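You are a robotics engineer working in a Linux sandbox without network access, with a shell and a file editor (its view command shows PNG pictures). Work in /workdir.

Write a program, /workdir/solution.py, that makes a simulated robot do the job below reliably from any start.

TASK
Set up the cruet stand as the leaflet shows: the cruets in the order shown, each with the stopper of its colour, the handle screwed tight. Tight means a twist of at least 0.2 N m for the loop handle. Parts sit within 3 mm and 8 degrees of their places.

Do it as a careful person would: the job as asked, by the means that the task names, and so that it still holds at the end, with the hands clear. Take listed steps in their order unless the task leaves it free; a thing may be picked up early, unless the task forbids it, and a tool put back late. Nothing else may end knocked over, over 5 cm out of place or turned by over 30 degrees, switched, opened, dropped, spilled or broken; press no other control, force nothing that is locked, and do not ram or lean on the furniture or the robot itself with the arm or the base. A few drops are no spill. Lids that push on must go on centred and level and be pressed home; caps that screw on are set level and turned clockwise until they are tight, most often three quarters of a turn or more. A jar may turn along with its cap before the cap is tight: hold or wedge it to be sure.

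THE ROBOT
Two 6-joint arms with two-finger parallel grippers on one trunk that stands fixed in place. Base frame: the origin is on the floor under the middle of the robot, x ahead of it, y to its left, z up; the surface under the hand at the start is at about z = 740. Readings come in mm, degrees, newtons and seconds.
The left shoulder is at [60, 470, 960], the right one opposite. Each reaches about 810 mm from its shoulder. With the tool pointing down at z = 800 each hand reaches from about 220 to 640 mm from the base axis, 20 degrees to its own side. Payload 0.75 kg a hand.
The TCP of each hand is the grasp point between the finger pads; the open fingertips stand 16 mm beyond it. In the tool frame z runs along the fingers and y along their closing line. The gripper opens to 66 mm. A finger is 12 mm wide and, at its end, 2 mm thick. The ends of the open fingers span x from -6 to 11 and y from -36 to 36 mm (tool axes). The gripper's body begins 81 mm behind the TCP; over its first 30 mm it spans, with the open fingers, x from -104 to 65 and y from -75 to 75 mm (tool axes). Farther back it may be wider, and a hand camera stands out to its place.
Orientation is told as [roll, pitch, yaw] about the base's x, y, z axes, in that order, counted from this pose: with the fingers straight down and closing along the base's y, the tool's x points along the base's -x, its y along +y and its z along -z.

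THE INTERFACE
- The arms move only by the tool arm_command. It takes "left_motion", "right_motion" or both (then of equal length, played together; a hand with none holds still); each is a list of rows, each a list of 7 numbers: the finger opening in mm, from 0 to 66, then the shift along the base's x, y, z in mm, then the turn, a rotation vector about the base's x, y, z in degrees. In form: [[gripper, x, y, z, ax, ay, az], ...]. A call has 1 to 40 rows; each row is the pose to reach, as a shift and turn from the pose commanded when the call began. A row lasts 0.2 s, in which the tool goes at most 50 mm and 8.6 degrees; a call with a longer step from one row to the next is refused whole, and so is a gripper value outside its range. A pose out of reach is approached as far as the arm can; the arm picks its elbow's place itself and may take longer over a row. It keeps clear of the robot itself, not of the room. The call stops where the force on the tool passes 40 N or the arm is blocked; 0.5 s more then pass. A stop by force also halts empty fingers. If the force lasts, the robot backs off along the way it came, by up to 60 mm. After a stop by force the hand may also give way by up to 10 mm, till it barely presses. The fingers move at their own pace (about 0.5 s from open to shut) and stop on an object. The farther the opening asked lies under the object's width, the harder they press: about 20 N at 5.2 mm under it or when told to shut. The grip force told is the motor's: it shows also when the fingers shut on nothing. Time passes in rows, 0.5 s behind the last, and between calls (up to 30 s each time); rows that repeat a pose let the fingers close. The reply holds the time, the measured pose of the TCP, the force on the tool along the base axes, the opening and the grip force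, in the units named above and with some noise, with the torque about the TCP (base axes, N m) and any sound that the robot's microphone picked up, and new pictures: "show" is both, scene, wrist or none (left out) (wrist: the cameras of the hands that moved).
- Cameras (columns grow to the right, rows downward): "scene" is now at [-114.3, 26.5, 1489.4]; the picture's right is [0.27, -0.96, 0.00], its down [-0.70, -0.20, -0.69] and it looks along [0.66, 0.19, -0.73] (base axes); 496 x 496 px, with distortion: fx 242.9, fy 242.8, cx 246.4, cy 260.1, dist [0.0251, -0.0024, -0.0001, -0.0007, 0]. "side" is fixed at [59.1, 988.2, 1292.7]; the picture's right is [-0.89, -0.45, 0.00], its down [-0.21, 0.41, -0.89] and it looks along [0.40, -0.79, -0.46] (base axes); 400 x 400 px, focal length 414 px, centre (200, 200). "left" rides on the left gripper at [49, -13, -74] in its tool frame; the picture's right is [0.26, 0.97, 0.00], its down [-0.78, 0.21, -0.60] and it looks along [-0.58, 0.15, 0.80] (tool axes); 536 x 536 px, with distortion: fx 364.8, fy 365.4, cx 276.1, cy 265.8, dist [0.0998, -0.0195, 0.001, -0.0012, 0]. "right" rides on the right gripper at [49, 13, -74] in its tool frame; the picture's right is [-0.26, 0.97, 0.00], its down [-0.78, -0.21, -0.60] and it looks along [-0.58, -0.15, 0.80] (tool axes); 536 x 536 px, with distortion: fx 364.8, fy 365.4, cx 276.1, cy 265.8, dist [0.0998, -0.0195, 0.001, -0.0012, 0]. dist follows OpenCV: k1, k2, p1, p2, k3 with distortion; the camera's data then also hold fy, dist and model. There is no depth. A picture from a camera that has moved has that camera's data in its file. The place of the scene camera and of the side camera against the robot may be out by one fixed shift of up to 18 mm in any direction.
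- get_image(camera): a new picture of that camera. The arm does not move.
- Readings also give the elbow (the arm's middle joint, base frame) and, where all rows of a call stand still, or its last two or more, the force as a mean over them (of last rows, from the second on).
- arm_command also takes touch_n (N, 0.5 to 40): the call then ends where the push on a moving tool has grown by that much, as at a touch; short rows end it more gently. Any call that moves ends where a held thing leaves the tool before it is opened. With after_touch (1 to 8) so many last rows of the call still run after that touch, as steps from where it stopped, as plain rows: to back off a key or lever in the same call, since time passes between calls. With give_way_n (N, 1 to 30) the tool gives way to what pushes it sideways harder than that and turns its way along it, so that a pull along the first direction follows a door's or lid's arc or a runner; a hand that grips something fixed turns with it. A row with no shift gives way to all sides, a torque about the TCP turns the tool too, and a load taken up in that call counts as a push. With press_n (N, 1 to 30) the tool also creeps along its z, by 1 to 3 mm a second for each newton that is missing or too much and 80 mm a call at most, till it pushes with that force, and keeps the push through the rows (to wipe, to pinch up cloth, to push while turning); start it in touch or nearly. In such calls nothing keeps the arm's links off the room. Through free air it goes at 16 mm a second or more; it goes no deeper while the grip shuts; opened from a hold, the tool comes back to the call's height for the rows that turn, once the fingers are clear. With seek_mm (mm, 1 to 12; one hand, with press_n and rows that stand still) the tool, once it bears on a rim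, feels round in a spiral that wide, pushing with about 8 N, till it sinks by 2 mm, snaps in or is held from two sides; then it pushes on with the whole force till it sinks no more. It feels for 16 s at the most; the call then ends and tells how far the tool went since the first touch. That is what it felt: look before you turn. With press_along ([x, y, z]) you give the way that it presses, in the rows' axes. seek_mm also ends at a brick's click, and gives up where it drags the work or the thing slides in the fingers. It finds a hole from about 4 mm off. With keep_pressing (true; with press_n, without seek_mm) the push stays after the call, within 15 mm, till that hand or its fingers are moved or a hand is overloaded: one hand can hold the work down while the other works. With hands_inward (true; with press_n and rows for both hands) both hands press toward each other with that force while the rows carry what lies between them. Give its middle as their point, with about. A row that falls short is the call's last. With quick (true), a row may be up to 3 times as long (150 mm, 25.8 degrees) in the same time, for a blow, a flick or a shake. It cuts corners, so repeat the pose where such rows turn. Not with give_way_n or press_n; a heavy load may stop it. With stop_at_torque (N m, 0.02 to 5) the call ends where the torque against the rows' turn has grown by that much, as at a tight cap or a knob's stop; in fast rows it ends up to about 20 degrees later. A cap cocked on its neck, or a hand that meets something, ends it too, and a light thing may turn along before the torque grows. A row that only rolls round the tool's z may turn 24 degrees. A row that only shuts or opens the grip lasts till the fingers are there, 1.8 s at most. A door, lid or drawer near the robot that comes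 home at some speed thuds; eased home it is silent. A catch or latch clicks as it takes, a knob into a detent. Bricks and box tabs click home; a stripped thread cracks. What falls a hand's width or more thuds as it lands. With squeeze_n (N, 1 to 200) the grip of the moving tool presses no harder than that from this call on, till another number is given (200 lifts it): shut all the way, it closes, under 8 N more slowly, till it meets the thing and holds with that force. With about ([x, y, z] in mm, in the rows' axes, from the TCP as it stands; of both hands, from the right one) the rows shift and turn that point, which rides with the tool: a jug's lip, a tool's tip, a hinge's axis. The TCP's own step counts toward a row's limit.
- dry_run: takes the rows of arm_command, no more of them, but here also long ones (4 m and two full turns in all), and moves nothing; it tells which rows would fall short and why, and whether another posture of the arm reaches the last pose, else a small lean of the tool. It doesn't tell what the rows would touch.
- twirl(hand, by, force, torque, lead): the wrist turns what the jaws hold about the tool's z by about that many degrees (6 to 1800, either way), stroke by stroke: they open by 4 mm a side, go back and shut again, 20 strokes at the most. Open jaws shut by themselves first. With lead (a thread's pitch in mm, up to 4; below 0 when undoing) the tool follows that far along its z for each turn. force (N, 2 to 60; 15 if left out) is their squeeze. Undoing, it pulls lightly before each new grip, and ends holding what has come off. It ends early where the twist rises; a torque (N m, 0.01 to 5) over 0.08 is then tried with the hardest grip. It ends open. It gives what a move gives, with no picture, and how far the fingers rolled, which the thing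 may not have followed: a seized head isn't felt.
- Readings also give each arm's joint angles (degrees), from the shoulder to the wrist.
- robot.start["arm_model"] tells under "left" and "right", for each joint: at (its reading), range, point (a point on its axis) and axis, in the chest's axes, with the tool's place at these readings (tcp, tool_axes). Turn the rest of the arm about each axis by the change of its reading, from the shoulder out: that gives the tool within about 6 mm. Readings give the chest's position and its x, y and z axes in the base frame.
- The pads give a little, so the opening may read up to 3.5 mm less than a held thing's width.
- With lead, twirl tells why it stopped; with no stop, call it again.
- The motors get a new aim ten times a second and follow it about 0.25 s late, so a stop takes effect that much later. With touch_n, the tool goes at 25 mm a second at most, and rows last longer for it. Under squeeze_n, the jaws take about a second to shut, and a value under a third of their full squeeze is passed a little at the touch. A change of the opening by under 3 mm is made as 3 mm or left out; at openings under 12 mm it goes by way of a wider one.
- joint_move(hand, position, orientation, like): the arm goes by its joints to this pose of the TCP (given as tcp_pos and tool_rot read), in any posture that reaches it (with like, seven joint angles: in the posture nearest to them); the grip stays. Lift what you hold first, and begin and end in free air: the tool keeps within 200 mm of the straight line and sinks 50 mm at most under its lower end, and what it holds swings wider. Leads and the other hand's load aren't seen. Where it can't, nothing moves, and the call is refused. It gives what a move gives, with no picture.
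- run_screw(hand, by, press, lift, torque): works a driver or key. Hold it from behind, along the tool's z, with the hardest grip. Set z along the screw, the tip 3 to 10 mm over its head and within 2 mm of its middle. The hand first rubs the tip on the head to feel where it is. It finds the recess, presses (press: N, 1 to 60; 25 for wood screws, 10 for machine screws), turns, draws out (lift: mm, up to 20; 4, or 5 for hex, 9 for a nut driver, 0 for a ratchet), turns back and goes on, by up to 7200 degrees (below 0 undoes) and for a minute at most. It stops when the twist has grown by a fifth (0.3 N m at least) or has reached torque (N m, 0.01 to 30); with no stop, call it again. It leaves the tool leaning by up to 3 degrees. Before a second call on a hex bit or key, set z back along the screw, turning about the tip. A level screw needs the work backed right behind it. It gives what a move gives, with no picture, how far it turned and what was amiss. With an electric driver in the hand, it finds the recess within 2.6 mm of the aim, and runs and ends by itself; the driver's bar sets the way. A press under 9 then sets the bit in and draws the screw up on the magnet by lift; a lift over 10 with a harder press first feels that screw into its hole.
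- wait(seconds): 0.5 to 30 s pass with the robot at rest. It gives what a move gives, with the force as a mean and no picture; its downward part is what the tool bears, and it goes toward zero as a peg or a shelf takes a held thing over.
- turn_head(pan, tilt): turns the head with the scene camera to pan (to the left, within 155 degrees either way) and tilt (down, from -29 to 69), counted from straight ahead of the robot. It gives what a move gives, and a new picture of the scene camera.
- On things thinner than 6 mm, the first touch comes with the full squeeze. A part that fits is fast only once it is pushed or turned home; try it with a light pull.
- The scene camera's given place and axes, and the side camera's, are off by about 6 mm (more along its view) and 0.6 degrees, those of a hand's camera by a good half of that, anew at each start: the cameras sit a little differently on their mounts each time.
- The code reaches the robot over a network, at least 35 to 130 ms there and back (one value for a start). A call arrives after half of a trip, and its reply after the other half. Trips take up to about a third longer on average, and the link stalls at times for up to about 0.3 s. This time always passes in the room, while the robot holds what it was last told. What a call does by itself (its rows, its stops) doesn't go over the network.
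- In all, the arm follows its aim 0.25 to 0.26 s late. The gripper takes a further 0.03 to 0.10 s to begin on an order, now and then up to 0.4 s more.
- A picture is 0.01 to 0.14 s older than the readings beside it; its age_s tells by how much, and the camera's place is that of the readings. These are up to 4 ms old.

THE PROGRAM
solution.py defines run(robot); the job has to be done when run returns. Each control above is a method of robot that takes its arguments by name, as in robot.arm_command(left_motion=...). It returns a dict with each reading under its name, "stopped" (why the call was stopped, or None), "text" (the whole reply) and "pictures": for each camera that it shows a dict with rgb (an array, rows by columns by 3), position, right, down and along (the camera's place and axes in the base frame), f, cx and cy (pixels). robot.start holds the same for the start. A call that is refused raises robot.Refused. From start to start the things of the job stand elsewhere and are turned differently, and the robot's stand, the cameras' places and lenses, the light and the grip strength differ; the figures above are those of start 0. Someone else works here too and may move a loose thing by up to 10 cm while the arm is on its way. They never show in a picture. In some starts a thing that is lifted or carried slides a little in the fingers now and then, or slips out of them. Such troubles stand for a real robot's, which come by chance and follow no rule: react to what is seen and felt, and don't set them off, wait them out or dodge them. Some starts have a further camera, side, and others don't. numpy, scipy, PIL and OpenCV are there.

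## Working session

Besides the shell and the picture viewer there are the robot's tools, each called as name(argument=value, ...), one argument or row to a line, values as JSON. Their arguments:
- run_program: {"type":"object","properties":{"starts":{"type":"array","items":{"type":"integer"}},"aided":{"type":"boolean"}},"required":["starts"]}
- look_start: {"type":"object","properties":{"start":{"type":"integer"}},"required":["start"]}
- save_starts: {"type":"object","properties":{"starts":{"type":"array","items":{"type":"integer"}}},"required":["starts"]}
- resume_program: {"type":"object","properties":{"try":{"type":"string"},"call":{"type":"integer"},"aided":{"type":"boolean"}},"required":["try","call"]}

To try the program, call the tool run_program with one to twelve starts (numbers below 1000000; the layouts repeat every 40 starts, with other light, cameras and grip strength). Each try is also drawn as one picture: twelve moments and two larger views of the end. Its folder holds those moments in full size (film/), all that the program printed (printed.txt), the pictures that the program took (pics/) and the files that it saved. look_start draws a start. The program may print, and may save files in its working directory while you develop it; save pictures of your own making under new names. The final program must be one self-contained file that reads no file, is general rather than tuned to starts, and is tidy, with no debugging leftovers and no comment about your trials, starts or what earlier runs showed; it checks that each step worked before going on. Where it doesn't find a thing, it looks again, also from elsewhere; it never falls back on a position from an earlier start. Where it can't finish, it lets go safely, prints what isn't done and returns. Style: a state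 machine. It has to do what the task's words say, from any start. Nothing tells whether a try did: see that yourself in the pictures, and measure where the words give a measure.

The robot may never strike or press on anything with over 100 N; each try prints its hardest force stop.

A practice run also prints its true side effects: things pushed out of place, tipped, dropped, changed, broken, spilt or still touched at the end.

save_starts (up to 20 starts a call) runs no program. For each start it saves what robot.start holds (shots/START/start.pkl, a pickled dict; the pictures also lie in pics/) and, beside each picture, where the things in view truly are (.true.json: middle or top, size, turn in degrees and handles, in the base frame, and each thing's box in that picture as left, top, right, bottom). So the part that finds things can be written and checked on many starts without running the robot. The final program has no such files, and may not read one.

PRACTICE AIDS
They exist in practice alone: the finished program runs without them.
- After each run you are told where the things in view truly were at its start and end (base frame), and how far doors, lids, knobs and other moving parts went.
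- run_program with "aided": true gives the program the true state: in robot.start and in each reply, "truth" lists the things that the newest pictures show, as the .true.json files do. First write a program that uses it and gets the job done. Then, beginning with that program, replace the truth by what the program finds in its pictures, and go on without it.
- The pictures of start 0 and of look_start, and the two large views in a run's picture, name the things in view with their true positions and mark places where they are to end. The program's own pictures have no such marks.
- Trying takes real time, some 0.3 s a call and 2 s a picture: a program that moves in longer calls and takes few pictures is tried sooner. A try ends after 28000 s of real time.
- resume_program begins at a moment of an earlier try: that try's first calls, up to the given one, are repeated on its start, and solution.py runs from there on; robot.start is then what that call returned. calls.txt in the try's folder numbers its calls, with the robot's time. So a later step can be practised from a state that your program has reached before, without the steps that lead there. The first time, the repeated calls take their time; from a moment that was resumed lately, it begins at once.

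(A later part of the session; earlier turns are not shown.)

```bash
cd /workdir && cat src/g_find.py src/h_scene.py
```

```text
# ---------------------------------------------------------------- finding things anywhere in a picture

TINTS = {"blue": (-0.32, 0.37), "yellow": (0.11, -0.65), "green": (-0.38, -0.19), "pink": (0.41, 0.06)}
LYING = {"cruet": (90.0, 18.6), "stopper": (83.0, 7.5), "handle": (96.0, 13.8)}  # lean of the axis, height of the foot


def resting(kind, place, yaw, lying=False):
    """The pose of a thing on the table with its middle over place; lying, its top points along yaw."""
    lean, height = LYING[kind] if lying else (0.0, 0.0)
    R = rot_axis(2, yaw) @ rot_axis(1, lean)
    return Pose([*(place[:2] - R[:2] @ SHAPES[kind].middle), TABLE + height], R)


def is_lying(pose):
    return bool(pose.axis[2] < 0.7)


def resting_doubt(kind, pose, shift, turn):
    """The covariance of a pose on the table. A lying stopper may rest on its belly or tip over onto its peg."""
    lean = 2.5 if is_lying(pose) else 0.3
    tipping = np.r_[0, 0, 0, np.cross(UP, pose.axis)] * (6 if kind == "stopper" else 0)
    return spread([shift, shift, lean], [lean, lean, turn]) + np.outer(tipping, tipping)


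def table_grid(step, low=(200, -560), high=(800, 700), height=0.0):
    x, y = np.meshgrid(np.arange(low[0], high[0], step), np.arange(low[1], high[1], step), indexing="ij")
    return np.stack([x, y, np.full(x.shape, TABLE + height)], -1)


def log_colours(view):
    """Each pixel's red and blue against its green, and its brightness, as logarithms."""
    red, green, blue = np.moveaxis(np.log(cv2.GaussianBlur(view.smooth, (0, 0), 1.0) + 6), 2, 0)
    return np.dstack([red - green, blue - green, (red + green + blue) / 3])


def table_colour(view, blockers):
    points = table_grid(8, (350, -400), (580, 400)).reshape(-1, 3)
    return np.median(view.sample(log_colours(view), view.project(points[view.clear(points, blockers)])[None])[0], axis=0)


def colour_mask(view, tints, colour):
    way = unit(TINTS[colour])
    along, across = tints[..., :2] @ way, abs(tints[..., :2] @ [way[1], -way[0]])
    mask = (along > 0.55 * norm(TINTS[colour])) & (across < 0.35 * along + 0.03) & (view.smooth.min(2) < 200)
    return cv2.morphologyEx(mask.astype(np.uint8), cv2.MORPH_CLOSE, np.ones((5, 5), np.uint8))


def centroid(mask):
    moments = cv2.moments(mask.view(np.uint8))
    return np.array([moments["m10"], moments["m01"]]) / max(moments["m00"], 1)


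def find_coloured(view, kind, mask, blockers, wall):
    """Poses, standing or lying, in which a cruet or stopper covers blobs of the mask, each with its overlap."""
    shape, found = SHAPES[kind], []
    open_view = ~view.silhouette(blockers)
    count, labels, stats, centres = cv2.connectedComponentsWithStats(mask & open_view)
    for label in range(1, count):
        middle = view.on_level(centres[label], TABLE + 20)[0]
        scale = view.focal[0] / norm(middle - view.pose.p)
        on_bench = 180 < middle[0] < wall + 2 * shape.middle[2] and -560 < middle[1] < 700
        if not (on_bench and 0.15 < stats[label, 4] / scale ** 2 / shape.area < 2):
            continue
        fits = []
        for lying, yaw in [(False, 0)] + [(True, yaw) for yaw in range(0, 360, 30)]:
            pose, blob = resting(kind, middle, yaw, lying), labels == label
            for _ in range(3):
                cover = view.silhouette([(shape, pose)]) & open_view
                for other in np.flatnonzero(np.bincount(labels[cover], minlength=count) > stats[:, 4] / 2):
                    blob |= labels == other
                overlap = np.count_nonzero(cover & blob) / np.count_nonzero(cover | blob)
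                goal, now = view.on_level([centroid(blob), centroid(cover)], pose(shape.middle)[2])
                pose = pose.shifted(goal - now)
            fits.append((overlap, pose))
        found += [fits[0]] + sorted(fits[1:], key=lambda fit: -fit[0])[:2]
    return [(overlap, pose) for overlap, pose in found if overlap > 0.5 and pose.p[0] < wall]


def find_by_edges(view, kind, blockers, wall, step=1.5):
    """Poses on the table in which the edges of a flat part, seen from above, agree with the picture's."""
    shape, level, found = SHAPES[kind], {"stand": DISC_TOP, "block": BLOCK_HEIGHT}.get(kind, RING_HEIGHT), []
    grid = table_grid(step, high=(wall, 700), height=level)
    pixels = view.project(grid)
    shown = view.inside(pixels) & (view.sample(np.float32(view.silhouette(blockers)), pixels) == 0)
    if not shown.any():
        return []
    box = ndimage.find_objects(shown.astype(int))[0]
    grid, pixels, shown = grid[box], pixels[box], shown[box]
    maps = [view.scores(pixels, (view.project(grid + direction(22.5 * k)) - pixels)[..., ::-1] * [1, -1]) * shown
            for k in range(8)]
    reach = int(110 / step)
    maps = np.pad([cv2.GaussianBlur(each, (0, 0), 0.8) for each in maps], ((0, 0), (reach, reach), (reach, reach)))
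    stances = {"stand": [(0, False)], "frame": [(yaw, False) for yaw in range(0, 90, 6)],
               "block": [(yaw, False) for yaw in range(0, 180, 3)],
               "handle": [(yaw, True) for yaw in range(0, 360, 10)] + [(yaw, False) for yaw in range(0, 180, 20)]}
    for yaw, lying in stances[kind]:
        pose = resting(kind, np.zeros(2), yaw, lying)
        points, tangents, _, _, drawn = shape.edges(pose.inverse()(UP * 1e4))
        low = np.flatnonzero(drawn & (abs(pose(points)[:, 2] - TABLE - level) < 6))[::2]
        total = np.zeros(shown.shape, np.float32)
        for point, tangent in zip(pose(points[low]), tangents[low] @ pose.R.T):
            x, y = np.round(point[:2] / step).astype(int) + reach
            total += maps[round(heading(tangent) / 22.5) % 8, x:x + len(total), y:y + len(total[0])]
        best = np.unravel_index(total.argmax(), total.shape)
        found.append((total[best] / (len(low) + 30), pose.shifted(grid[best] * [1, 1, 0])))
    return sorted(found, key=lambda fit: -fit[0])[:3]


def find_plan_view(masks):
    """The centres, by colour, of four like dots at the corners of a square: the leaflet's view from above."""
    dots = []
    for mask in masks.values():
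        _, labels, stats, centres = cv2.connectedComponentsWithStats(ndimage.binary_fill_holes(mask).view(np.uint8))
        dots.append([(centre, area) for centre, (_, _, width, height, area) in zip(centres[1:], stats[1:])
                     if area > 60 and area > 0.6 * width * height and 0.5 < width / height < 2])
    best, least = None, 0.25
    for four in itertools.product(*dots):
        centres, areas = (np.array(column, float) for column in zip(*four))
        order = np.argsort([heading(centre) for centre in centres - centres.mean(0)])
        a, b, c, d = centres[order]
        side = np.sqrt(abs(np.linalg.det([a - c, b - d])) / 2) + 1e-6
        fault = norm(a - b + c - d) / side + np.log(areas).std() / 3 + abs(np.sqrt(areas.mean()) / side - 0.52)
        if fault < least:
            best, least = {list(masks)[k]: centres[k] for k in order}, fault
    return best


CELL = 4.0
MAP = table_grid(CELL)


def cells(points):
    """Indices into a map of the table."""
    index = np.clip(np.round((points[..., :2] - MAP[0, 0, :2]) / CELL).astype(int), 0, np.array(MAP.shape[:2]) - 1)
    return index[..., 0], index[..., 1]


def relief(shape, pose):
    """A map of how high the shape stands over the table."""
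    heights = np.zeros(MAP.shape[:2], np.float32)
    for piece in sorted((pose(piece) for piece in shape.pieces), key=lambda piece: piece[:, 2].max()):
        outline = cv2.convexHull(np.stack(cells(piece)[::-1], 1).astype(np.int32))
        cv2.fillConvexPoly(heights, outline, float(piece[:, 2].max() - TABLE))
    return heights


# ---------------------------------------------------------------- keeping track of the scene

LEAST_SCORE = {"stand": 0.62, "frame": 0.7, "handle": 0.55, "cruet": 1.0, "stopper": 0.85, "block": 0.7}


class Scene(World):
    """Finds the things in pictures and follows them from picture to picture."""

    def __init__(self, arms, things):
        super().__init__(arms, things)
        self.table_colour, self.order, self.wall = {}, None, 800.0
        self.parts = [thing for thing in things if thing.kind != "block"]
        self.leaflets = self.clutter = self.on_table = None
        self.margin, self.lost, self.dice = 4.0, False, np.random.default_rng(0)

    def note(self, *words):
        pass

    def tints(self, shot):
        """The picture's colours against those of the table."""
        if shot.tints is None:
            shot.tints = log_colours(shot) - self.table_colour[shot.arm]
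        return shot.tints

    def coloured(self, shot, thing, pose):
        """The share of a thing's outline that is filled with its colour."""
        cover = shot.silhouette([(thing.shape, pose)])
        if thing.kind == "cruet":
            cover &= ~shot.silhouette(self.blockers(shot, thing)[:1])
        return colour_mask(shot, self.tints(shot), thing.colour)[cover].sum() / max(cover.sum(), 1)

    def follow(self, shot, thing):
        """Sights a thing where it is thought to be. True if it is there, False if not, None if it can't be told."""
        if shot.contour(thing.shape, thing.pose, self.blockers(shot, thing))[3] < 0.3:
            return None
        sighting = self.sight(shot, thing)
        colour = self.coloured(shot, thing, sighting.pose) if thing.colour else 0.33
        there = sighting.match > max(0.3 * (1 - colour), 0.1)
        thing.last = (sighting.match, sighting.share, there, pose_change(thing.pose, sighting.pose, thing.shape))
        if there and self.learn(shot, thing, sighting):
            return True
        return False if sighting.share > (0.7 if sighting.match > 0.12 else 0.5) else None

    def follow_held(self, shot):
        """Sees how the held thing sits in the fingers, for it may slide and turn there. False if that can't be made out."""
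        thing, tool = shot.arm.held, shot.tool
        expected, blockers = tool @ thing.grip, self.blockers(shot, thing)
        pads, (x, y, z) = tool([0, 0, 9]), tool.R.T
        ways = np.array([np.r_[2 * x, 0, 0, 0], np.r_[2 * z, 0, 0, 0], np.r_[0, 0, 0, 3 * expected.axis],
                         3 * np.r_[np.radians(np.cross(y, expected(thing.shape.middle) - pads)), y]])
        doubt = ways.T @ ways + spread(0.5, 1.0)

        def worth(sighting):
            moved = sighting.pose @ expected.inverse()
            return sighting.match - 0.006 * norm(moved(pads) - pads) - 0.003 * abs(rotvec(moved.R) @ y)

        best = other = shot.fit(thing.shape, expected, doubt, blockers)
        if best.match < 0.52 and best.share > 0.3:
            for count, scatter in ((110, (2.2, 2.2, 1.2, 3.5)), (40, (1.2, 1.2, 1, 1.5)), (20, (0.7, 0.7, 0.7, 0.7))):
                changes = self.dice.normal(0, scatter, (count, 4)) @ ways
                guesses = [changed_pose(other.pose, change, thing.shape) for change in changes]
                other = max([other] + [shot.fit(thing.shape, guess, doubt, blockers) for guess in guesses], key=worth)
            best = other if worth(other) > worth(best) + 0.05 else best
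        self.note("held", thing, best.match, best.share, pose_change(expected, best.pose, thing.shape))
        made_out = best.match > (0.2 if norm(pose_change(expected, best.pose, thing.shape)) < 6 else 0.28)
        if made_out:
            thing.grip = tool.inverse() @ best.pose
        return made_out or best.share < 0.3

    def likeliest(self, shot, thing, poses):
        blockers = self.blockers(shot, thing)
        return max(poses, key=lambda pose: shot.fit(thing.shape, pose, spread(1.5, 1.5), blockers,
                                                    shot.slide(thing.shape, pose, 4, blockers)).match)

    def candidates(self, shot, thing):
        blockers = self.blockers(shot, thing)
        if thing.colour:
            rough = find_coloured(shot, thing.kind, colour_mask(shot, self.tints(shot), thing.colour), blockers, self.wall)
        else:
            rough = find_by_edges(shot, thing.kind, blockers, self.wall)
        for score, pose in rough:
            doubt = resting_doubt(thing.kind, pose, 10, 10) + spread([0, 0, 5], [1.5, 1.5, 0])
            sighting = shot.fit(SHAPES[thing.kind], pose, doubt, blockers)
            score = (score + sighting.match) * min(1, 0.5 + 0.6 * sighting.share) - 0.06 * bool(thing.colour and is_lying(pose))
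            score -= 0.15 * sum(norm(pose(thing.shape.middle) - place) < 25 for place in thing.false_places)
            yield score, pose, sighting, shot

    def rest(self, thing, pose, shift, turn):
        self.put(thing, pose, resting_doubt(thing.kind, pose, shift, turn))

    def find(self, thing, shots):
        """Looks for a thing all over these pictures."""
        for shot in shots:
            shot.locate()
        found = [each for shot in shots for each in self.candidates(shot, thing) if each[0] > LEAST_SCORE[thing.kind]]
        found = max(found, key=lambda each: each[0], default=None)
        self.note("find", thing, found and (found[0], found[1].p, is_lying(found[1])))
        if found:
            _, pose, sighting, first = found
            thing.shape, thing.seated = SHAPES[thing.kind], False
            self.rest(thing, pose, 30, 20)
            self.enter(first)
            self.learn(first, thing, sighting)
            for shot in shots:
                if shot is not first:
                    self.enter(shot)
                    self.follow(shot, thing)
        return bool(found)

    def check_stance(self, shot, thing):
        """From close by it is plain whether a cruet or stopper stands or lies, and which way."""
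        kind, shape, blockers, rivals = thing.kind, thing.shape, self.blockers(shot, thing), []
        for yaw, lying in [(0, False)] + [(yaw, True) for yaw in range(0, 360, 20)]:
            height = resting(kind, thing.middle, yaw, lying)(shape.middle)[2]
            pose = resting(kind, shot.on_level(shot.project(thing.middle), height)[0], yaw, lying)
            doubt = resting_doubt(kind, pose, 6, 10) + spread([0, 0, 1.5], [1.5, 1.5, 0])
            rivals.append((shot.fit(shape, pose, doubt, blockers, shot.slide(shape, pose, 6, blockers)), pose))
        sighting, pose = max(rivals, key=lambda rival: rival[0].match)
        if sighting.share > 0.6 and sighting.match > max(self.sight(shot, thing).match + 0.08, 0.3):
            self.note("stance", thing, sighting.match, is_lying(pose))
            self.rest(thing, pose, 30, 20)
            self.learn(shot, thing, sighting)

    def observe(self, shot):
        """Brings all that the picture shows up to date. A loose thing that is plainly gone from its place is lost."""
        self.enter(shot)
        shot.verdicts = {shot.arm.held: self.follow_held(shot)} if shot.arm.held else {}
        near = [thing for thing in self.things if thing.pose and norm(thing.middle - shot.pose.p) < 380]
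        near.sort(key=lambda thing: norm(thing.middle - shot.pose.p) - thing.shape.area ** 0.5)
        shot.verdicts.update({thing: self.follow(shot, thing) for thing in near})
        for thing in near:
            if shot.verdicts[thing] is not False or norm(thing.middle - shot.pose.p) > 300:
                continue
            self.note("missed", thing, thing.last)
            self.loosen(self.assembly() if thing in self.assembly() else [thing], 5, 5)
            shot.verdicts[thing] = self.follow(shot, thing)
            if shot.verdicts[thing] is False and not thing.seated and not self.find(thing, [shot]):
                self.note("lost", thing, thing.last)
                thing.false_places.append(thing.middle)
                thing.pose, self.lost = None, True

    def assembly(self):
        return [thing for thing in sorted(self.things, key=lambda thing: thing.kind != "stand")
                if thing.pose and (thing.seated or thing.kind == "stand")]

    def post_yaw(self, shot, stand):
        """How the stand's square post is turned, within a quarter turn."""
        post, blockers = Shape([POST], 52), self.blockers(shot)
        sightings = [shot.fit(post, Pose(stand.pose.p, rot_axis(2, yaw)), spread(0.4, [0.2, 0.2, 5]), blockers, lengths=(3, 2))
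                     for yaw in range(0, 90, 10)]
        return heading(max(sightings, key=lambda sighting: sighting.match).pose.R[:, 0])

    def give_post(self, stand, yaw):
        index = self.block[stand][5]
        self.covariance[index], self.covariance[:, index] = 0, 0
        self.covariance[index, index] = 3.0 ** 2
        stand.shape, stand.pose = make_stand(POST), stand.pose.turned(rot_axis(2, yaw - heading(stand.pose.R[:, 0])))

    def read_leaflet(self, shots):
        """Reads the cruets' colours clockwise from the far left, and the line where the leaflets stand, if it can."""
        orders, places = [], []
        for shot in shots:
            shot.locate()
            open_view = ~shot.silhouette(self.blockers(shot))
            dots = find_plan_view({colour: colour_mask(shot, self.tints(shot), colour) & open_view for colour in TINTS})
            if dots:
                points = shot.on_level(list(dots.values()), TABLE + PLAN_VIEW_HEIGHT)
                first = np.argmax(points[:, 0] + points[:, 1])
                orders.append(tuple(dots)[first:] + tuple(dots)[:first])
                places.append(points.mean(0))
        if orders:
            x, y, _ = np.median(places, axis=0)
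            self.order, self.wall = max(orders, key=orders.count), x - PLAN_VIEW_SETBACK
            depth = np.where(MAP[..., 1] > y - 70, 150, 36)  # this leaflet leans back; its neighbours may lean forward
            self.leaflets = LEAFLET_HEIGHT * np.clip((MAP[..., 0] - self.wall) / depth, 0, 1)
        return bool(orders)

    def map_table(self, shots):
        """Where the table is bare, and how high other things stand on it: all that no picture sees through."""
        levels = np.arange(3, 66, 6)
        voxels = np.stack([table_grid(CELL, height=level) for level in levels])
        through, against = np.zeros(voxels.shape[:3], bool), []
        for shot in shots:
            shot.locate()
            tints = cv2.GaussianBlur(self.tints(shot), (0, 0), 2)
            tinge = ndimage.grey_closing(np.hypot(tints[..., 0], tints[..., 1]) + (tints[..., 2] < -1.2), 9)
            known = cv2.dilate(np.uint8(shot.silhouette(self.blockers(shot))), np.ones((11, 11), np.uint8))
            pixels = shot.project(voxels)
            x, y = np.moveaxis(np.clip(pixels, 0, shot.size - 1).astype(int), -1, 0)
            telling = shot.inside(pixels) & (known[y, x] == 0)
            through |= telling & (tinge[y, x] < 0.05)
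            against.append(telling & (tinge[y, x] > 0.16))
        footprints = sum(relief(thing.shape, thing.pose) for thing in self.things if thing.pose) > 0
        labels, _ = ndimage.label(ndimage.binary_opening((through[0] | footprints) & (MAP[..., 0] < self.wall), iterations=3))
        outline = cv2.convexHull(cv2.findNonZero(np.uint8(labels == np.bincount(labels[labels > 0]).argmax())))
        self.on_table = cv2.fillConvexPoly(np.zeros(labels.shape, np.uint8), outline, 1) > 0
        inland = ndimage.binary_erosion(self.on_table, iterations=2)
        for shot, tinged in zip(shots, against):  # the floor beyond the table's edge is no obstacle
            behind = shot.pose.p + (voxels - shot.pose.p) * (shot.pose.p[2] - TABLE) / (shot.pose.p[2] - voxels[..., 2:])
            tinged &= inland[cells(behind)] | (behind[..., 0] > self.wall - 20)
        solid = np.any(against, axis=0) & ~through & inland
        self.clutter = ndimage.grey_opening(np.cumprod(solid, axis=0).sum(0) * 6.0, 3)
```

```bash
cd /workdir && cat src/i_plan.py dev.py
```

```text
# ---------------------------------------------------------------- planning grasps and ways

LIFT = 105.0
BODY_FRONT, BODY_TOP = 172.0, 890.0
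STOP_COST, SKEW_COST, FAILURE_COST = 6.0, 4.0, 2.5


def lattice(first, second, first_z, second_z):
    """Points on the faces of a block between two rectangles (x0, x1, y0, y1) at two heights."""
    points = []
    for share in np.linspace(0, 1, int(abs(first_z - second_z) / 9) + 2):
        x0, x1, y0, y1 = np.array(first) + share * (np.array(second) - first)
        xs, ys = np.linspace(x0, x1, int((x1 - x0) / 9) + 2), np.linspace(y0, y1, int((y1 - y0) / 9) + 2)
        points += [(x, y, first_z + share * (second_z - first_z)) for x in xs for y in ys
                   if share == 0 or x in (x0, x1) or y in (y0, y1)]
    return np.array(points)


@functools.cache
def hand_points(opening):
    """The outside of the hand in the tool's frame."""
    finger = np.r_[lattice((-1, 9, 0, 2), (-24, 24, 5, 27), 16, -45), lattice((-24, 24, 5, 40), (-24, 24, 5, 40), -45, -81)]
    finger = finger + [0, opening / 2, 0]
    rail = lattice((-27, 27, -78, 78), (-27, 27, -78, 78), -78, -111)
    camera = lattice((24, 66, -35, 35), (24, 78, -35, 35), -69, -120)
    housing = lattice((-113, -24, -30, 30), (-113, -24, -30, 30), -99, -135)
    wrist = lattice((-45, 45, -45, 45), (-45, 45, -45, 45), -170, -245)[::5]
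    return np.r_[finger, finger * [1, -1, 1], rail, camera, housing, wrist]


class Grasp:
    """A way to hold a part: the pads close on its axis at a height, the fingers pitched away from that axis.

    In the part's frame, pose is the tool's before the fingers close, and hold is the tool's after that."""

    def __init__(self, height, depth, width, opening, pitch, seats=True, across=False):
        self.height, self.width, self.opening, self.pitch, self.skew, self.aligns = height, width, opening, pitch, 0, True
        self.seating_cost = abs(pitch - 10) / 25 if seats else np.inf
        R = tool_axes(90 * across, pitch)
        self.pose = self.hold = Pose(UP * height - R @ [0 if across else 3.4, 0, depth], R)

    def askew(self, kind, skew):
        """Turns the grasp about the vertical for a lying part. All but a stopper swing into line as the fingers close."""
        self.skew, self.aligns, self.seating_cost = skew, kind != "stopper", np.inf
        self.pose = self.pose.turned(rot(skew * rot_axis(1, -LYING[kind][0] * np.sign(self.pitch)) @ UP), UP * self.height)
        self.hold = self.hold if self.aligns else self.pose
        return self

    def fits(self, width):
        return width > self.width / 2 and abs(width - self.width) < (15 if self.skew else 3)


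GRASPS = {
    "stand": [Grasp(30 + pitch / 20, 8, 20.6, 44, pitch) for pitch in (0, 20, 35, 48)],
    "frame": [Grasp(13 + pitch / 10, 7, 23.2, 38, pitch, seats=pitch < 30) for pitch in (0, 15, 25, 40)],
    "cruet": [Grasp(78.5, 12.5, 19.7, 42, pitch) for pitch in (8, 20, 30, 40, 48, -20, -48)]
    + [Grasp(40, 8, 37, 60, pitch, seats=False) for pitch in (90, -90, 120, -120)]
    + [Grasp(78.5, 11, 19.7, 34, pitch, seats=False) for pitch in (90, -90)]
    + [Grasp(35, 8, 37, 66, pitch).askew("cruet", skew) for pitch in (50, -50, 130, -130) for skew in (25, -25)],
    "stopper": [Grasp(26, 10, 19.2, 40, pitch) for pitch in (15, 28, 38, 46, -20, -36, 60, -60, 76, -76)]
    + [Grasp(26, 11, 19.2, 32, pitch, seats=False) for pitch in (90, -90, 110, -110, 125)]
    + [Grasp(9, 13, 10.6, 26, pitch, seats=False) for pitch in (90, -90, 115)]
    + [Grasp(26, 10, 28, opening, pitch).askew("stopper", side * skew) for pitch in (32, -32, 120, -120)
       for skew, opening in ((30, 44), (60, 62)) for side in (1, -1)]
    + [Grasp(21, 10, 35, 60, pitch).askew("stopper", skew) for pitch in (76, 55, -55, 32, -32) for skew in (90, -90)],
    "handle": [Grasp(LOOP_CENTRE, 8, 5.2, 30, 0, across=True)]
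    + [Grasp(42, 10, 11.5, 36, pitch, seats=False) for pitch in (96, -96, 72, -72, 120, -120, -138)]
    + [Grasp(42, 10, 11.5, 62, pitch, seats=False) for pitch in (52, -51, 60)]
    + [Grasp(30, 10.5, 13, 66, pitch).askew("handle", skew) for pitch in (52, -51, 140, -140) for skew in (25, -25)]
    + [Grasp(26, 10.5, 13, 66, pitch).askew("handle", skew) for pitch in (130, -130, 140) for skew in (42, -42)]}
ANY_SPIN = range(0, 360, 15)


def spun(pose, spin):
    """A resting pose, set level and turned about the thing's own axis."""
    lean = angle_between(pose.axis, UP) if is_lying(pose) else 0.0
    yaw = heading(pose.axis if lean else pose.R[:, 0])
    return Pose(pose.p, rot_axis(2, yaw) @ rot_axis(1, lean) @ rot_axis(2, spin))


def spins(kind, pose):
    """The turns about its own axis that make no difference to how a resting thing can be grasped."""
    if is_lying(pose) or kind == "handle":
        return (0, 180)
    return (0, 90, 180, 270) if kind == "frame" else ANY_SPIN


def seat_spins(kind):
    return (0, 90, 180, 270) if kind == "frame" else ANY_SPIN


def posture_cost(q):
    """How awkward a posture is: near a limit, or with the wrist straight or wound up."""
    if q is None or (q < JOINT_LOW + [12, 5, 22, 12, 125, 12]).any() or (q > JOINT_HIGH - [12, 3, 7, 12, 8, 12]).any():
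        return np.inf
    return max(45 - q[4], 0) / 25 + max(q[1] - 63, 0) / 2 + (q[3] / 110) ** 2 + (q[5] / 170) ** 4


def stretch_cost(q):
    """The straighter the elbow, the less exactly the hand comes to rest."""
    return (0.13 / np.sin(np.radians(q[2] - 11.3) / 2) ** 2) ** 2


class Terrain:
    """How high everything stands that a hand has to keep clear of."""

    def __init__(self, scene, apart=(), more=()):
        bodies = [(thing.shape, thing.pose) for thing in scene.things if thing.pose and thing not in apart]
        self.heights = np.max([scene.clutter, scene.leaflets]
                              + [relief(*body) for body in bodies + list(more)], axis=0).astype(np.float32)
        self.tight, self.roomy = self.grown(scene.margin), self.grown(16)
        self.free = ndimage.distance_transform_edt(np.pad(scene.on_table & (self.heights == 0), 1))[1:-1, 1:-1] * CELL

    def grown(self, margin):
        kernel = cv2.getStructuringElement(cv2.MORPH_ELLIPSE, (int(2 * margin / CELL) + 1,) * 2)
        heights = cv2.dilate(self.heights, kernel)
        return TABLE + heights + margin * (heights > 0)

    def strikes(self, points):
        heights = self.heights[cells(points)]
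        return (points[:, 2] < TABLE + heights - 3)[heights > 0].sum() > 2

    def crowding(self, points, touch=np.inf):
        """Nothing with room to spare, and more the nearer the points come to something."""
        where = cells(points)
        if (points[:, 2] < self.tight[where]).any() or ((points[:, 0] < BODY_FRONT) & (points[:, 2] < BODY_TOP)).any():
            return touch
        return np.count_nonzero(points[:, 2] < self.roomy[where]) ** 0.5 / 4

    def tool_cost(self, arm, tool, opening):
        """The cost of coming straight down to a tool pose."""
        low = arm.chain.inverse(tool)
        cost = posture_cost(low)
        if cost < np.inf:
            cost += stretch_cost(low) + self.crowding(tool(hand_points(opening)))
        if cost < np.inf:
            high = arm.chain.inverse(tool.raised(LIFT))
            cost += posture_cost(high) / 2 if high is not None and abs(high - low).max() < 60 else np.inf
        return cost

    def best_spin(self, arm, grip, opening, pose, options):
        """The least cost, and its spin, of having a thing at a pose with the tool at grip in the thing's frame."""
        return min((self.tool_cost(arm, spun(pose, spin) @ grip, opening), spin) for spin in options)

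    def spots(self, radius, count=12):
        """Roomy places on the table, the nearest to its middle first."""
        worth = np.minimum(self.free - radius, 35) - np.linalg.norm(MAP[..., :2] - [420, 100], axis=2) / 12
        worth[self.free < radius + 10] = -np.inf
        spots = []
        while len(spots) < count and worth.max() > -np.inf:
            spots.append(MAP[np.unravel_index(worth.argmax(), worth.shape)])
            worth[np.linalg.norm(MAP - spots[-1], axis=2) < 70] = -np.inf
        return spots


class Move:
    """One pick and place. Without a destination, the thing goes to its seat."""

    def __init__(self, thing, arm, grasp, spin, destination, cost):
        self.thing, self.arm, self.grasp, self.spin, self.destination, self.cost = thing, arm, grasp, spin, destination, cost
        self.tries, self.origin, self.stop, self.false_stops = 0, None, None, []

    def tool(self):
        return spun(self.thing.pose, self.spin) @ self.grasp.pose


def waysides(kind, terrain):
    """Poses in which a thing may be put down on its way."""
    stances = {"frame": [(yaw, False) for yaw in (0, 30, 60)],
               "handle": [(yaw, False) for yaw in (0, 45, 90, 135)]}.get(kind, [(0, False)])
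    stances += [(yaw, True) for yaw in range(0, 360, 40) if kind in LYING]
    radius = {"frame": 70, "handle": 45, "cruet": 35, "stopper": 20}[kind]
    return [resting(kind, spot, yaw, lying) for spot in terrain.spots(radius) for yaw, lying in stances]


def plan_move(thing, seat, terrain, arms, aside=None):
    """The first move on the cheapest way to the seat, which may lead over a few stops on the table.

    With aside, a terrain, the thing is only to be put out of the way, at a stop that is free there."""
    picks = {(arm, grasp): terrain.best_spin(arm, grasp.pose, grasp.opening, thing.pose, spins(thing.kind, thing.pose))
             for arm in arms for grasp in GRASPS[thing.kind] if is_lying(thing.pose) or not grasp.skew}
    holds = [(arm, grasp) for (arm, grasp), (cost, _) in picks.items() if cost < np.inf or not grasp.skew]
    askew = np.array([bool(grasp.skew) for _, grasp in holds])

    def costs(pose, options):
        return np.array([(aside or terrain).best_spin(arm, grasp.hold, grasp.opening, pose, options)[0]
                         if is_lying(pose) or not grasp.skew else np.inf for arm, grasp in holds])

    first = np.array([picks[hold][0] + FAILURE_COST * thing.failed_holds[hold] for hold in holds]) + SKEW_COST * askew
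    onward = 2 * costs(seat, seat_spins(thing.kind)) + [grasp.seating_cost for _, grasp in holds]
    destinations = [None] * len(holds)
    if first.min() < np.inf and (aside or (first + onward).min() > STOP_COST + 2):
        stops = waysides(thing.kind, aside or terrain)
        table = np.reshape([costs(stop, spins(thing.kind, stop)) for stop in stops], (-1, len(holds)))
        for leg in range(3 if stops else 0):
            by_stop = table + (table + onward)[:, ~askew].min(1, keepdims=True) + STOP_COST
            for k in np.flatnonzero((by_stop.min(0) < onward) | bool(aside and leg == 2)):
                onward[k], destinations[k] = by_stop[:, k].min(), stops[by_stop[:, k].argmin()]
    k = np.argmin(first + onward)
    if (first + onward)[k] < np.inf and not (aside and destinations[k] is None):
        return Move(thing, *holds[k], picks[holds[k]][1], destinations[k], first[k] + onward[k])
    return None


def plan_stop(move, terrain):
    """The tool pose that rests a held thing on the table: at its planned stop, or at another, or where it was taken."""
    thing, grip, planned = move.thing, move.thing.grip.inverse(), move.destination
    options = [(grip, waysides(thing.kind, terrain))]
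    if planned and terrain.free[cells(planned(thing.shape.middle))] > 20:
        options = [(grip, [planned]), (move.grasp.hold, [planned] * is_lying(planned))] + options
    for hold, stops in options:
        tools = [(spun(stop, spin) @ hold, 3 * is_lying(stop)) for stop in stops for spin in spins(thing.kind, stop)]
        costs = [terrain.tool_cost(move.arm, tool, move.grasp.opening) + extra
                 if all(norm(tool.p - place) > 50 for place in move.false_stops) else np.inf for tool, extra in tools]
        if min(costs, default=np.inf) < np.inf:
            return tools[np.argmin(costs)][0]
    return move.origin


def plan_turn(handle, terrain, arms):
    """The best hold on the loop of a handle that is on the stud."""
    grasp = GRASPS["handle"][0]
    holds = [(*terrain.best_spin(arm, grasp.pose, grasp.opening, handle.pose, (0, 180)), arm) for arm in arms]
    cost, spin, arm = min(holds, key=lambda hold: hold[0])
    return Move(handle, arm, grasp, spin, None, cost) if cost < np.inf else None


STAND_RADIUS = 74.0


def screwing_cost(arm, place, terrain):
    """The cost of a half turn of the handle on a stand at this place."""
    grasp, ahead = GRASPS["handle"][0], heading(place - arm.chain.shoulder)
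    tools = [Pose(place * [1, 1, 0] + UP * (TABLE + HANDLE_SEAT), rot_axis(2, ahead - turn)) @ grasp.pose
             for turn in (0, 45, 90, 135, 180)]
    return max(terrain.tool_cost(arm, tool, grasp.opening) for tool in tools)


def slide_ways(stand, scene, arm):
    """Straight ways for the stand to places where it can be worked on, the best first, with what lies in each."""
    fixed, start, ways = Terrain(scene, scene.parts), stand.pose.p, []
    others = [(thing, MAP[relief(thing.shape, thing.pose) > 0, :2]) for thing in scene.parts if thing.pose and thing is not stand]
    for length, bearing in itertools.product(range(30, 241, 15), range(0, 360, 10)):
        way = start + np.linspace(0, length, 12)[:, None] * direction(bearing)
        room = fixed.free[cells(way)]
        if room.min() < min(room[0] - CELL, STAND_RADIUS + 10) or room[-1] < STAND_RADIUS + 10:
            continue
        cost = 2 * screwing_cost(arm, way[-1], fixed) + length / 80
        if cost < np.inf:
            gaps = {thing: cdist(way[2:, :2], footprint).min() - STAND_RADIUS for thing, footprint in others}
            blocking = [thing for thing, gap in gaps.items() if gap < 10]
            near = min([gap for gap in gaps.values() if gap >= 10] + [room[2:].min() - STAND_RADIUS, 30])
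            ways.append((cost + 6 * len(blocking) + (30 - near) / 10, way, blocking))
    return sorted(ways, key=lambda each: each[0])


def plan_slide(stand, way, terrain, arms):
    """The stand is too heavy to lift: the best hold for sliding it along a way."""
    def cost(arm, grasp, spin):
        tools = [Pose(point, spun(stand.pose, spin).R) @ grasp.pose for point in way[[0, 4, 8, -1]]]
        worst = max(terrain.tool_cost(arm, tool, grasp.opening) for tool in tools)
        return worst + grasp.pitch / 25 + FAILURE_COST * stand.failed_holds[arm, grasp]

    moves = [Move(stand, *hold, Pose(way[-1], stand.pose.R), cost(*hold))
             for hold in itertools.product(arms, GRASPS["stand"], ANY_SPIN)]
    return min((move for move in moves if move.cost < np.inf), key=lambda move: move.cost, default=None)


import pickle, time, traceback
np.set_printoptions(suppress=True,precision=1,linewidth=200)
TN={'stand':'cruet stand','frame':'ring frame','handle':'loop handle','block':'drilled stopper block'}
def fmt(x):
    if isinstance(x,Thing): return x.name
    if isinstance(x,(float,np.floating)): return '%.2f'%x
    if isinstance(x,tuple): return '('+' '.join(map(fmt,x))+')'
    return str(x)[:70]
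class Tap:
    def __init__(s,robot): s.robot=robot; s.start=robot.start; s.Refused=robot.Refused; s.n=0; s.pics=0; s.clock=0; s.calls=[]; s.truth={t['name']:t for t in robot.start.get('truth',[])}
    def __getattr__(s,n):
        def f(**k):
            r=getattr(s.robot,n)(**k); s.n+=1; s.pics+=len(r.get('pictures') or {}); s.clock=r['clock']
            s.truth.update({t['name']:t for t in r.get('truth',[])})
            s.calls.append((n,k,{a:b for a,b in r.items() if a not in('pictures',)}))
            return r
        return f
def run(robot):
    tap=Tap(robot); out=open('trace.txt','w'); views=[]; t0=time.time()
    def say(*a): print('%d/%d'%(tap.n,tap.pics),*map(fmt,a),file=out,flush=True)
    def tr(t):
        x=tap.truth.get(TN.get(t.kind,t.name)); return x and 'T%s y%s t%s z%s'%([int(v) for v in x['centre'][:2]],int(x['yaw']),x['tilt'],int(x['foot_top_z'][0]))
    class J(Job):
        def step(s,state):
            m=s.move; s.name=state.__name__
            if s.name=='approach': say('== MOVE',m.thing,m.arm.side,m.grasp.pitch,m.spin,'cost',m.cost,'from',m.thing.middle,'lying' if is_lying(m.thing.pose) else '','to',m.destination and m.destination.p,m.destination and is_lying(m.destination),tr(m.thing))
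            elif s.name!='choose': say('--',s.name,tr(m.thing) if m else '')
            try: return state()
            except Setback as e: say('!! SETBACK',e); raise
            except Exception: say('!! CRASH'); print(traceback.format_exc(),file=out); s.crashes=getattr(s,'crashes',0)+1; s.setbacks+=10*(s.crashes>2); print('CRASH',traceback.format_exc()[-150:]); raise
            finally:
                if s.name in('insert','set_down','slide','tighten'): say('   after',tr(m.thing),m.thing.pose and m.thing.middle,m.thing.seated,'stand',tr(s.stand),s.stand.pose and (s.stand.pose.p,heading(s.stand.pose.R[:,0])))
    global print
    import builtins
    def print(*a,**k):
        if 'file' in k or not str(a[0]).startswith('Setback'): builtins.print(*a,**k)
    job=J(tap); job.scene.note=lambda *a:say('  ',*a); say('mounts',*[(a.mount.p,a.mount_match) for a in job.arms])
    take=Arm.take_picture
    def take_picture(arm):
        shot=take(arm); shot.index=tap.n; shot.cam={k:v for k,v in arm.reply['pictures'][arm.side].items() if k!='rgb'}; return shot
    Arm.take_picture=take_picture
    obs=job.scene.observe
    def observe(shot):
        obs(shot); P=lambda p:(p.p,p.R); h=shot.arm.held
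        views.append(dict(n=shot.index,tag=job.name,side=shot.arm.side,pic=shot.cam,q=shot.reading,mount=P(shot.arm.mount),table=job.scene.table_colour[shot.arm],cam=P(shot.pose),tool=P(shot.tool),w=shot.width,held=h and h.name,truth=dict(tap.truth),
            poses={t.name:P(t.pose or shot.tool@t.grip) for t in job.scene.things if t.pose or t is h}))
    job.scene.observe=observe
    try: job.run()
    except Exception: traceback.print_exc(); say(traceback.format_exc()[-300:])
    finally:
        sc=job.scene; pickle.dump(dict(views=views,calls=tap.calls,maps=(sc.clutter,sc.on_table,sc.leaflets,sc.wall)),open('log.pkl','wb'))
        print('calls',tap.n,'pics',tap.pics,'clock',round(tap.clock),'real',round(time.time()-t0),'moves',job.moves,'surveys',job.surveys)
```

```bash
cd /workdir && sed -n 1,290p src/j_job.py
```

```text
# ---------------------------------------------------------------- the job, a state machine

STEPS = ("frame", "cruet", "stopper", "handle")
ENTRY = {"frame": STUD_TOP - FRAME_SEAT, "cruet": FRAME_SEAT + RING_HEIGHT - DISC_TOP, "stopper": PEG_LENGTH,
         "handle": STUD_TOP - HANDLE_SEAT}  # how far over its seat a part first meets the stand
THREAD = 3.6  # how far over its seat the handle rests on the thread
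ENTERED = {"frame": POST_TOP - FRAME_SEAT, "cruet": 20, "stopper": 7, "handle": THREAD + 3}  # from there it finds its way
LOOKOUTS = [(330, 70, -15, -15), (420, 130, -15, 5), (390, 200, -5, -25), (430, 320, 15, -10), (380, 400, -15, -25)]
LEAFLET_LOOKOUTS = [(400, y, 0, 5) for y in (220, 290, 150, 80, 360)]
TIGHT, STROKE_END = 0.35, 100.0
MOST_TRIES, MOST_SETBACKS, MOST_SURVEYS, MOST_MOVES = 4, 25, 9, 90


class Job:
    """Each state is a method that returns the next state."""

    def __init__(self, robot):
        self.arms = [Arm(robot, "left"), Arm(robot, "right")]
        self.stand, self.frame, self.handle, self.block = (Thing(kind) for kind in ("stand", "frame", "handle", "block"))
        self.cruets, self.stoppers = ({colour: Thing(kind, colour) for colour in TINTS} for kind in ("cruet", "stopper"))
        self.scene = Scene(self.arms, [*self.cruets.values(), self.stand, self.frame, self.block, *self.stoppers.values(), self.handle])
        self.arm, self.move, self.shots = self.arms[0], None, []
        self.first_ring, self.unchecked = 45.0, [self.handle, *self.stoppers.values()]
        self.tight, self.turned, self.frictions = False, 0.0, [0.1]
        self.setbacks = self.surveys = self.moves = 0

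    def run(self):
        state = self.survey
        while state:
            try:
                state = self.step(state)
            except Exception as setback:
                print("Setback:", setback)
                self.blame()
                self.setbacks += 1
                state = self.recover if self.setbacks < MOST_SETBACKS + 6 else self.finish

    def step(self, state):
        return state()

    # ------------------------------------------------------------ helpers

    def seat(self, thing, base=None):
        """Where a part belongs, going by the parts under it, or on a stand at base."""
        stand = base or self.stand.pose
        floor = stand.p[2]
        if thing.kind in ("frame", "handle"):
            height = FRAME_SEAT if thing is self.frame else HANDLE_SEAT
            return Pose([*stand([0, 0, POST_TOP + 8])[:2], floor + height], spun(stand, 0).R)
        frame = self.frame.pose if self.frame.seated else stand
        first = np.argmax([frame.R @ ring @ direction(self.first_ring) for ring in RINGS])
        place = frame(RINGS[(first + self.scene.order.index(thing.colour)) % 4])
        if thing.kind == "cruet":
            return Pose([*place[:2], floor + DISC_TOP])
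        cruet = self.cruets[thing.colour]
        mouth = cruet.pose([0, 0, CRUET_HEIGHT]) if cruet.seated else [*place[:2], floor + DISC_TOP + CRUET_HEIGHT]
        return Pose(mouth - PEG_LENGTH * UP)

    def sits(self, thing, pose, above=6, beside=5):
        miss = pose.p - self.seat(thing).p
        return norm(miss[:2]) < beside and miss[2] < above and angle_between(pose.axis, UP) < 8

    def blame(self):
        """The present hold has not worked, so others are liked better from now on."""
        if self.move:
            self.move.thing.failed_holds[self.move.arm, self.move.grasp] += 1
            self.move.false_stops += [self.move.stop.p] if self.move.stop else []

    def look(self):
        shot = self.arm.take_picture()
        self.check_hold()
        self.scene.observe(shot)
        return shot

    def use(self, arm):
        """Parks the other arm, out to its own side."""
        for other in self.arms:
            park = Pose([370, -440 * other.chain.sign, 1020], tool_axes(0))
            if other is not arm and norm(other.pose.p - park.p) > 70:
                other.opening = 66.0
                self.travel(other, park)
        self.arm = arm or self.arm

    def travel(self, arm, tool):
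        """Swings to a tool pose, rising and drawing back on the way as far as needed."""
        start, goal = arm.angles, arm.chain.inverse(tool)
        if goal is None:
            raise Setback("a pose is out of reach")
        if self.scene.clutter is None:
            return arm.run(arm.arc(goal))
        terrain, points = Terrain(self.scene), hand_points(66)
        if arm.held:
            points = np.r_[points, arm.held.grip(np.concatenate(arm.held.shape.pieces))[::3]]
        best, least = None, np.inf
        for rise, back in itertools.product((0, 25, 50, 80, 120), (0, 30, 70)):
            path = arm.arc(goal, np.array([-back, 0, rise]))
            if path and (rise + back) / 60 < least:
                cost = (rise + back) / 60 + max(terrain.crowding(arm.chain.forward(q)(points), 1e3) for q in path[1:-1])
                best, least = (path, cost) if cost < least else (best, least)
        if least > 1e3:
            raise Setback("there is no free way for the %s arm" % arm.side)
        arm.run(best)

    def rise(self, height):
        """Straight up to this height of the hand, or as near as the arm reaches."""
        for z in np.arange(height, self.arm.pose.p[2] + 5, -10):
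            tool = Pose([*self.arm.pose.p[:2], z], self.arm.pose.R)
            if self.arm.chain.inverse(tool.raised(8)) is not None:
                return self.arm.go(tool, 15)

    def press_down(self, path, arrived):
        """Down along a path until the tool has arrived or bears on something; friction may feign a touch."""
        for touch in (9, 12):
            before = self.arm.pose.p[2]
            stopped = self.arm.follow(path(), touch_n=touch)
            self.check_hold()
            if not stopped or arrived() or before - self.arm.pose.p[2] < 1:
                break

    def check_hold(self):
        if self.arm.held and self.arm.width < self.move.grasp.width / 3:
            raise Setback("the %s slipped out of the fingers" % self.arm.held.name)

    def let_go(self, pose, opening):
        arm, thing = self.arm, self.arm.held
        arm.set_opening(opening)
        arm.held = None
        self.scene.rest(thing, pose, 2, 5)
        self.scene.loosen([thing], 0, 0, 1.5 * thing.seated)

    def release(self, *poses):
        """Lets the held thing go, and sees from above at which of these poses it has come to rest."""
        thing = self.arm.held
        self.arm.relax()
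        self.let_go(poses[0], self.move.grasp.opening)
        height = self.arm.pose.p[2]
        self.rise(height + 45)
        self.arm.set_opening(66.0)
        shot = self.arm.take_picture()
        thing.pose = self.scene.likeliest(shot, thing, poses)
        self.scene.observe(shot)
        self.rise(height + LIFT)

    def waiting(self):
        return [thing for kind in STEPS for thing in self.scene.parts if thing.kind == kind and not thing.seated]

    def look_out(self, arm, lookouts):
        """Pictures from high over the table, from somewhat other places in each survey."""
        shift, turn = [((20, -10, -30), -20), ((0, 0, 0), 0), ((-20, 40, -20), 25)][self.surveys % 3]
        self.use(arm)
        arm.opening, mirror = 66.0, -arm.chain.sign
        for x, y, yaw, tilt in lookouts:
            self.travel(arm, Pose(np.add([x, y, 1000], shift) * [1, mirror, 1], tool_axes((yaw + turn) * mirror, tilt)))
            yield arm.take_picture()

    def viewpoints(self, over, count):
        """Tool poses over the stand, the easiest first, each turned well away from those before it."""
        terrain = Terrain(self.scene, [self.stand])
        costs = {spin: terrain.tool_cost(self.arm, spun(self.stand.pose, spin) @ over, 66) for spin in ANY_SPIN}
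        while count and self.stand.pose and min(costs.values()) < np.inf:
            count, spin = count - 1, min(costs, key=costs.get)
            costs = {other: cost + 3 * (abs(wrap(other - spin)) < 50) for other, cost in costs.items()}
            yield spun(self.stand.pose, spin) @ over

    # ------------------------------------------------------------ states

    def survey(self):
        """Looks over the table with both hands, from other places each time, for all that is missing."""
        scene, shots = self.scene, []
        if self.surveys == MOST_SURVEYS:
            return self.finish
        self.surveys += 1
        for arm in self.arms:
            shots += self.look_out(arm, LOOKOUTS)
            if arm not in scene.table_colour:
                scene.table_colour[arm] = np.median([table_colour(shot, scene.blockers(shot)) for shot in shots[-5:]], axis=0)
        for shot in shots:
            scene.observe(shot)
        for thing in scene.things:
            if thing is self.block and not (scene.order or scene.read_leaflet(shots)):
                if not any(scene.read_leaflet([shot]) for shot in self.look_out(self.arms[0], LEAFLET_LOOKOUTS)):
                    return self.survey
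            if not thing.pose:
                scene.find(thing, shots)
        self.shots += shots
        if not all(thing.pose for thing in scene.parts):
            return self.survey
        scene.map_table(self.shots)
        self.shots, scene.lost = [], False
        return self.choose

    def choose(self):
        """Picks the next thing to do: the first of the leaflet's steps that isn't done."""
        scene, self.move = self.scene, None
        self.moves += 1
        if self.moves > MOST_MOVES or self.setbacks > MOST_SETBACKS:
            return self.finish
        if scene.lost or not all(thing.pose for thing in scene.parts):
            return self.survey
        if self.tight and not self.waiting():
            return self.inspect
        worker = min(self.arms, key=lambda arm: norm(arm.chain.shoulder - self.frame.middle))
        for scene.margin in (4.0, 0.0):
            if not self.frame.seated and screwing_cost(worker, self.stand.pose.p, Terrain(scene, scene.parts)) > 2.5:
                self.move = self.make_way(worker)
            elif not self.frame.seated and self.stand.shape is SHAPES["stand"]:
                self.use(worker)
                return self.study_post
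            else:
                self.move = (self.frame.seated and self.clear_ahead()) or self.next_move()
            if self.move:
                return self.approach
        print("No way to go on was found; looking again.")
        return self.survey

    def next_move(self):
        """A move for one of the parts that are due, the nearest to the stand first."""
        waiting = self.waiting()
        if not waiting:
            return plan_turn(self.handle, Terrain(self.scene, [self.handle]), self.arms)
        due = sorted((thing for thing in waiting if thing.kind == waiting[0].kind), key=lambda thing: norm(thing.middle - self.stand.middle))
        moves = (plan_move(thing, self.seat(thing), Terrain(self.scene, [thing]), self.arms) for thing in due)
        return next(filter(None, moves), None) or self.free_up(due[0])

    def put_aside(self, thing, bodies, base=None):
        """The move of a thing to a stop that is clear of these (shape, pose) pairs."""
        now, later = Terrain(self.scene, [thing]), Terrain(self.scene, [thing], bodies)
        return plan_move(thing, self.seat(thing, base), now, self.arms, later)

    def free_up(self, thing):
        """The move of a loose neighbour that keeps the hands from a thing."""
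        for other in sorted(self.waiting(), key=lambda other: norm(other.middle - thing.middle))[1:4]:
            if plan_move(thing, self.seat(thing), Terrain(self.scene, [thing, other]), self.arms):
                move = self.put_aside(other, [(self.stand.shape, Pose([*thing.middle[:2], TABLE]))])
                if move:
                    return move
        return None

    def make_way(self, worker):
        """The slide of the stand into good reach, or first the move of a thing that lies in its way."""
        for _, way, blocking in slide_ways(self.stand, self.scene, worker)[:10]:
            move = plan_slide(self.stand, way, Terrain(self.scene, [self.stand] + blocking), self.arms)
            if move and blocking:
                move = self.put_aside(blocking[0], [(self.stand.shape, Pose(point)) for point in way], move.destination)
            if move:
                return move
        return None

    def clear_ahead(self):
        """The move of a thing that would be hard to get at once the cruets and stoppers are on the stand."""
        scene, waiting = self.scene, self.waiting()
        for thing in [thing for thing in self.unchecked if thing in waiting and thing.kind != waiting[0].kind]:
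            others = [other for other in waiting if other.colour and other is not thing]
            placed = [(other.shape, self.seat(other)) for other in others]
            later = plan_move(thing, self.seat(thing), Terrain(scene, [thing] + others, placed), self.arms)
            now = None if later and later.cost < 14 else self.put_aside(thing, placed)
            if later or now:
                self.unchecked.remove(thing)
            move = now if not later or (now and now.cost < later.cost - 2) else None
            if move or (not later and (move := self.free_up(thing))):
                return move
        return None

    def study_post(self):
        """Looks at the square post from several sides until two views agree on how it is turned."""
        stand, arm, yaws, place = self.stand, self.arm, [], self.stand.middle
        arm.opening = 66.0
        for tool in self.viewpoints(GRASPS["stand"][0].pose.raised(50), 4):
            self.travel(arm, tool.raised(60))
            self.look()
            if not stand.pose or norm(stand.middle - place) > 20:
                return self.choose
            arm.go(tool)
            shot = self.look()
            self.rise(tool.p[2] + 60)
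            if not stand.pose:
                return self.choose
            yaw = self.scene.post_yaw(shot, stand)
            agreeing = [other for other, _ in yaws if abs(wrap(other - yaw, 90)) < 7]
            yaws.append((yaw, shot))
            self.scene.note("post", yaw)
            if agreeing:
                self.scene.give_post(stand, yaw + wrap(agreeing[0] - yaw, 90) / 2)
                for _, shot in yaws:
                    self.scene.enter(shot)
                    self.scene.follow(shot, stand)
                return self.choose
        raise Setback("the post could not be made out")
```

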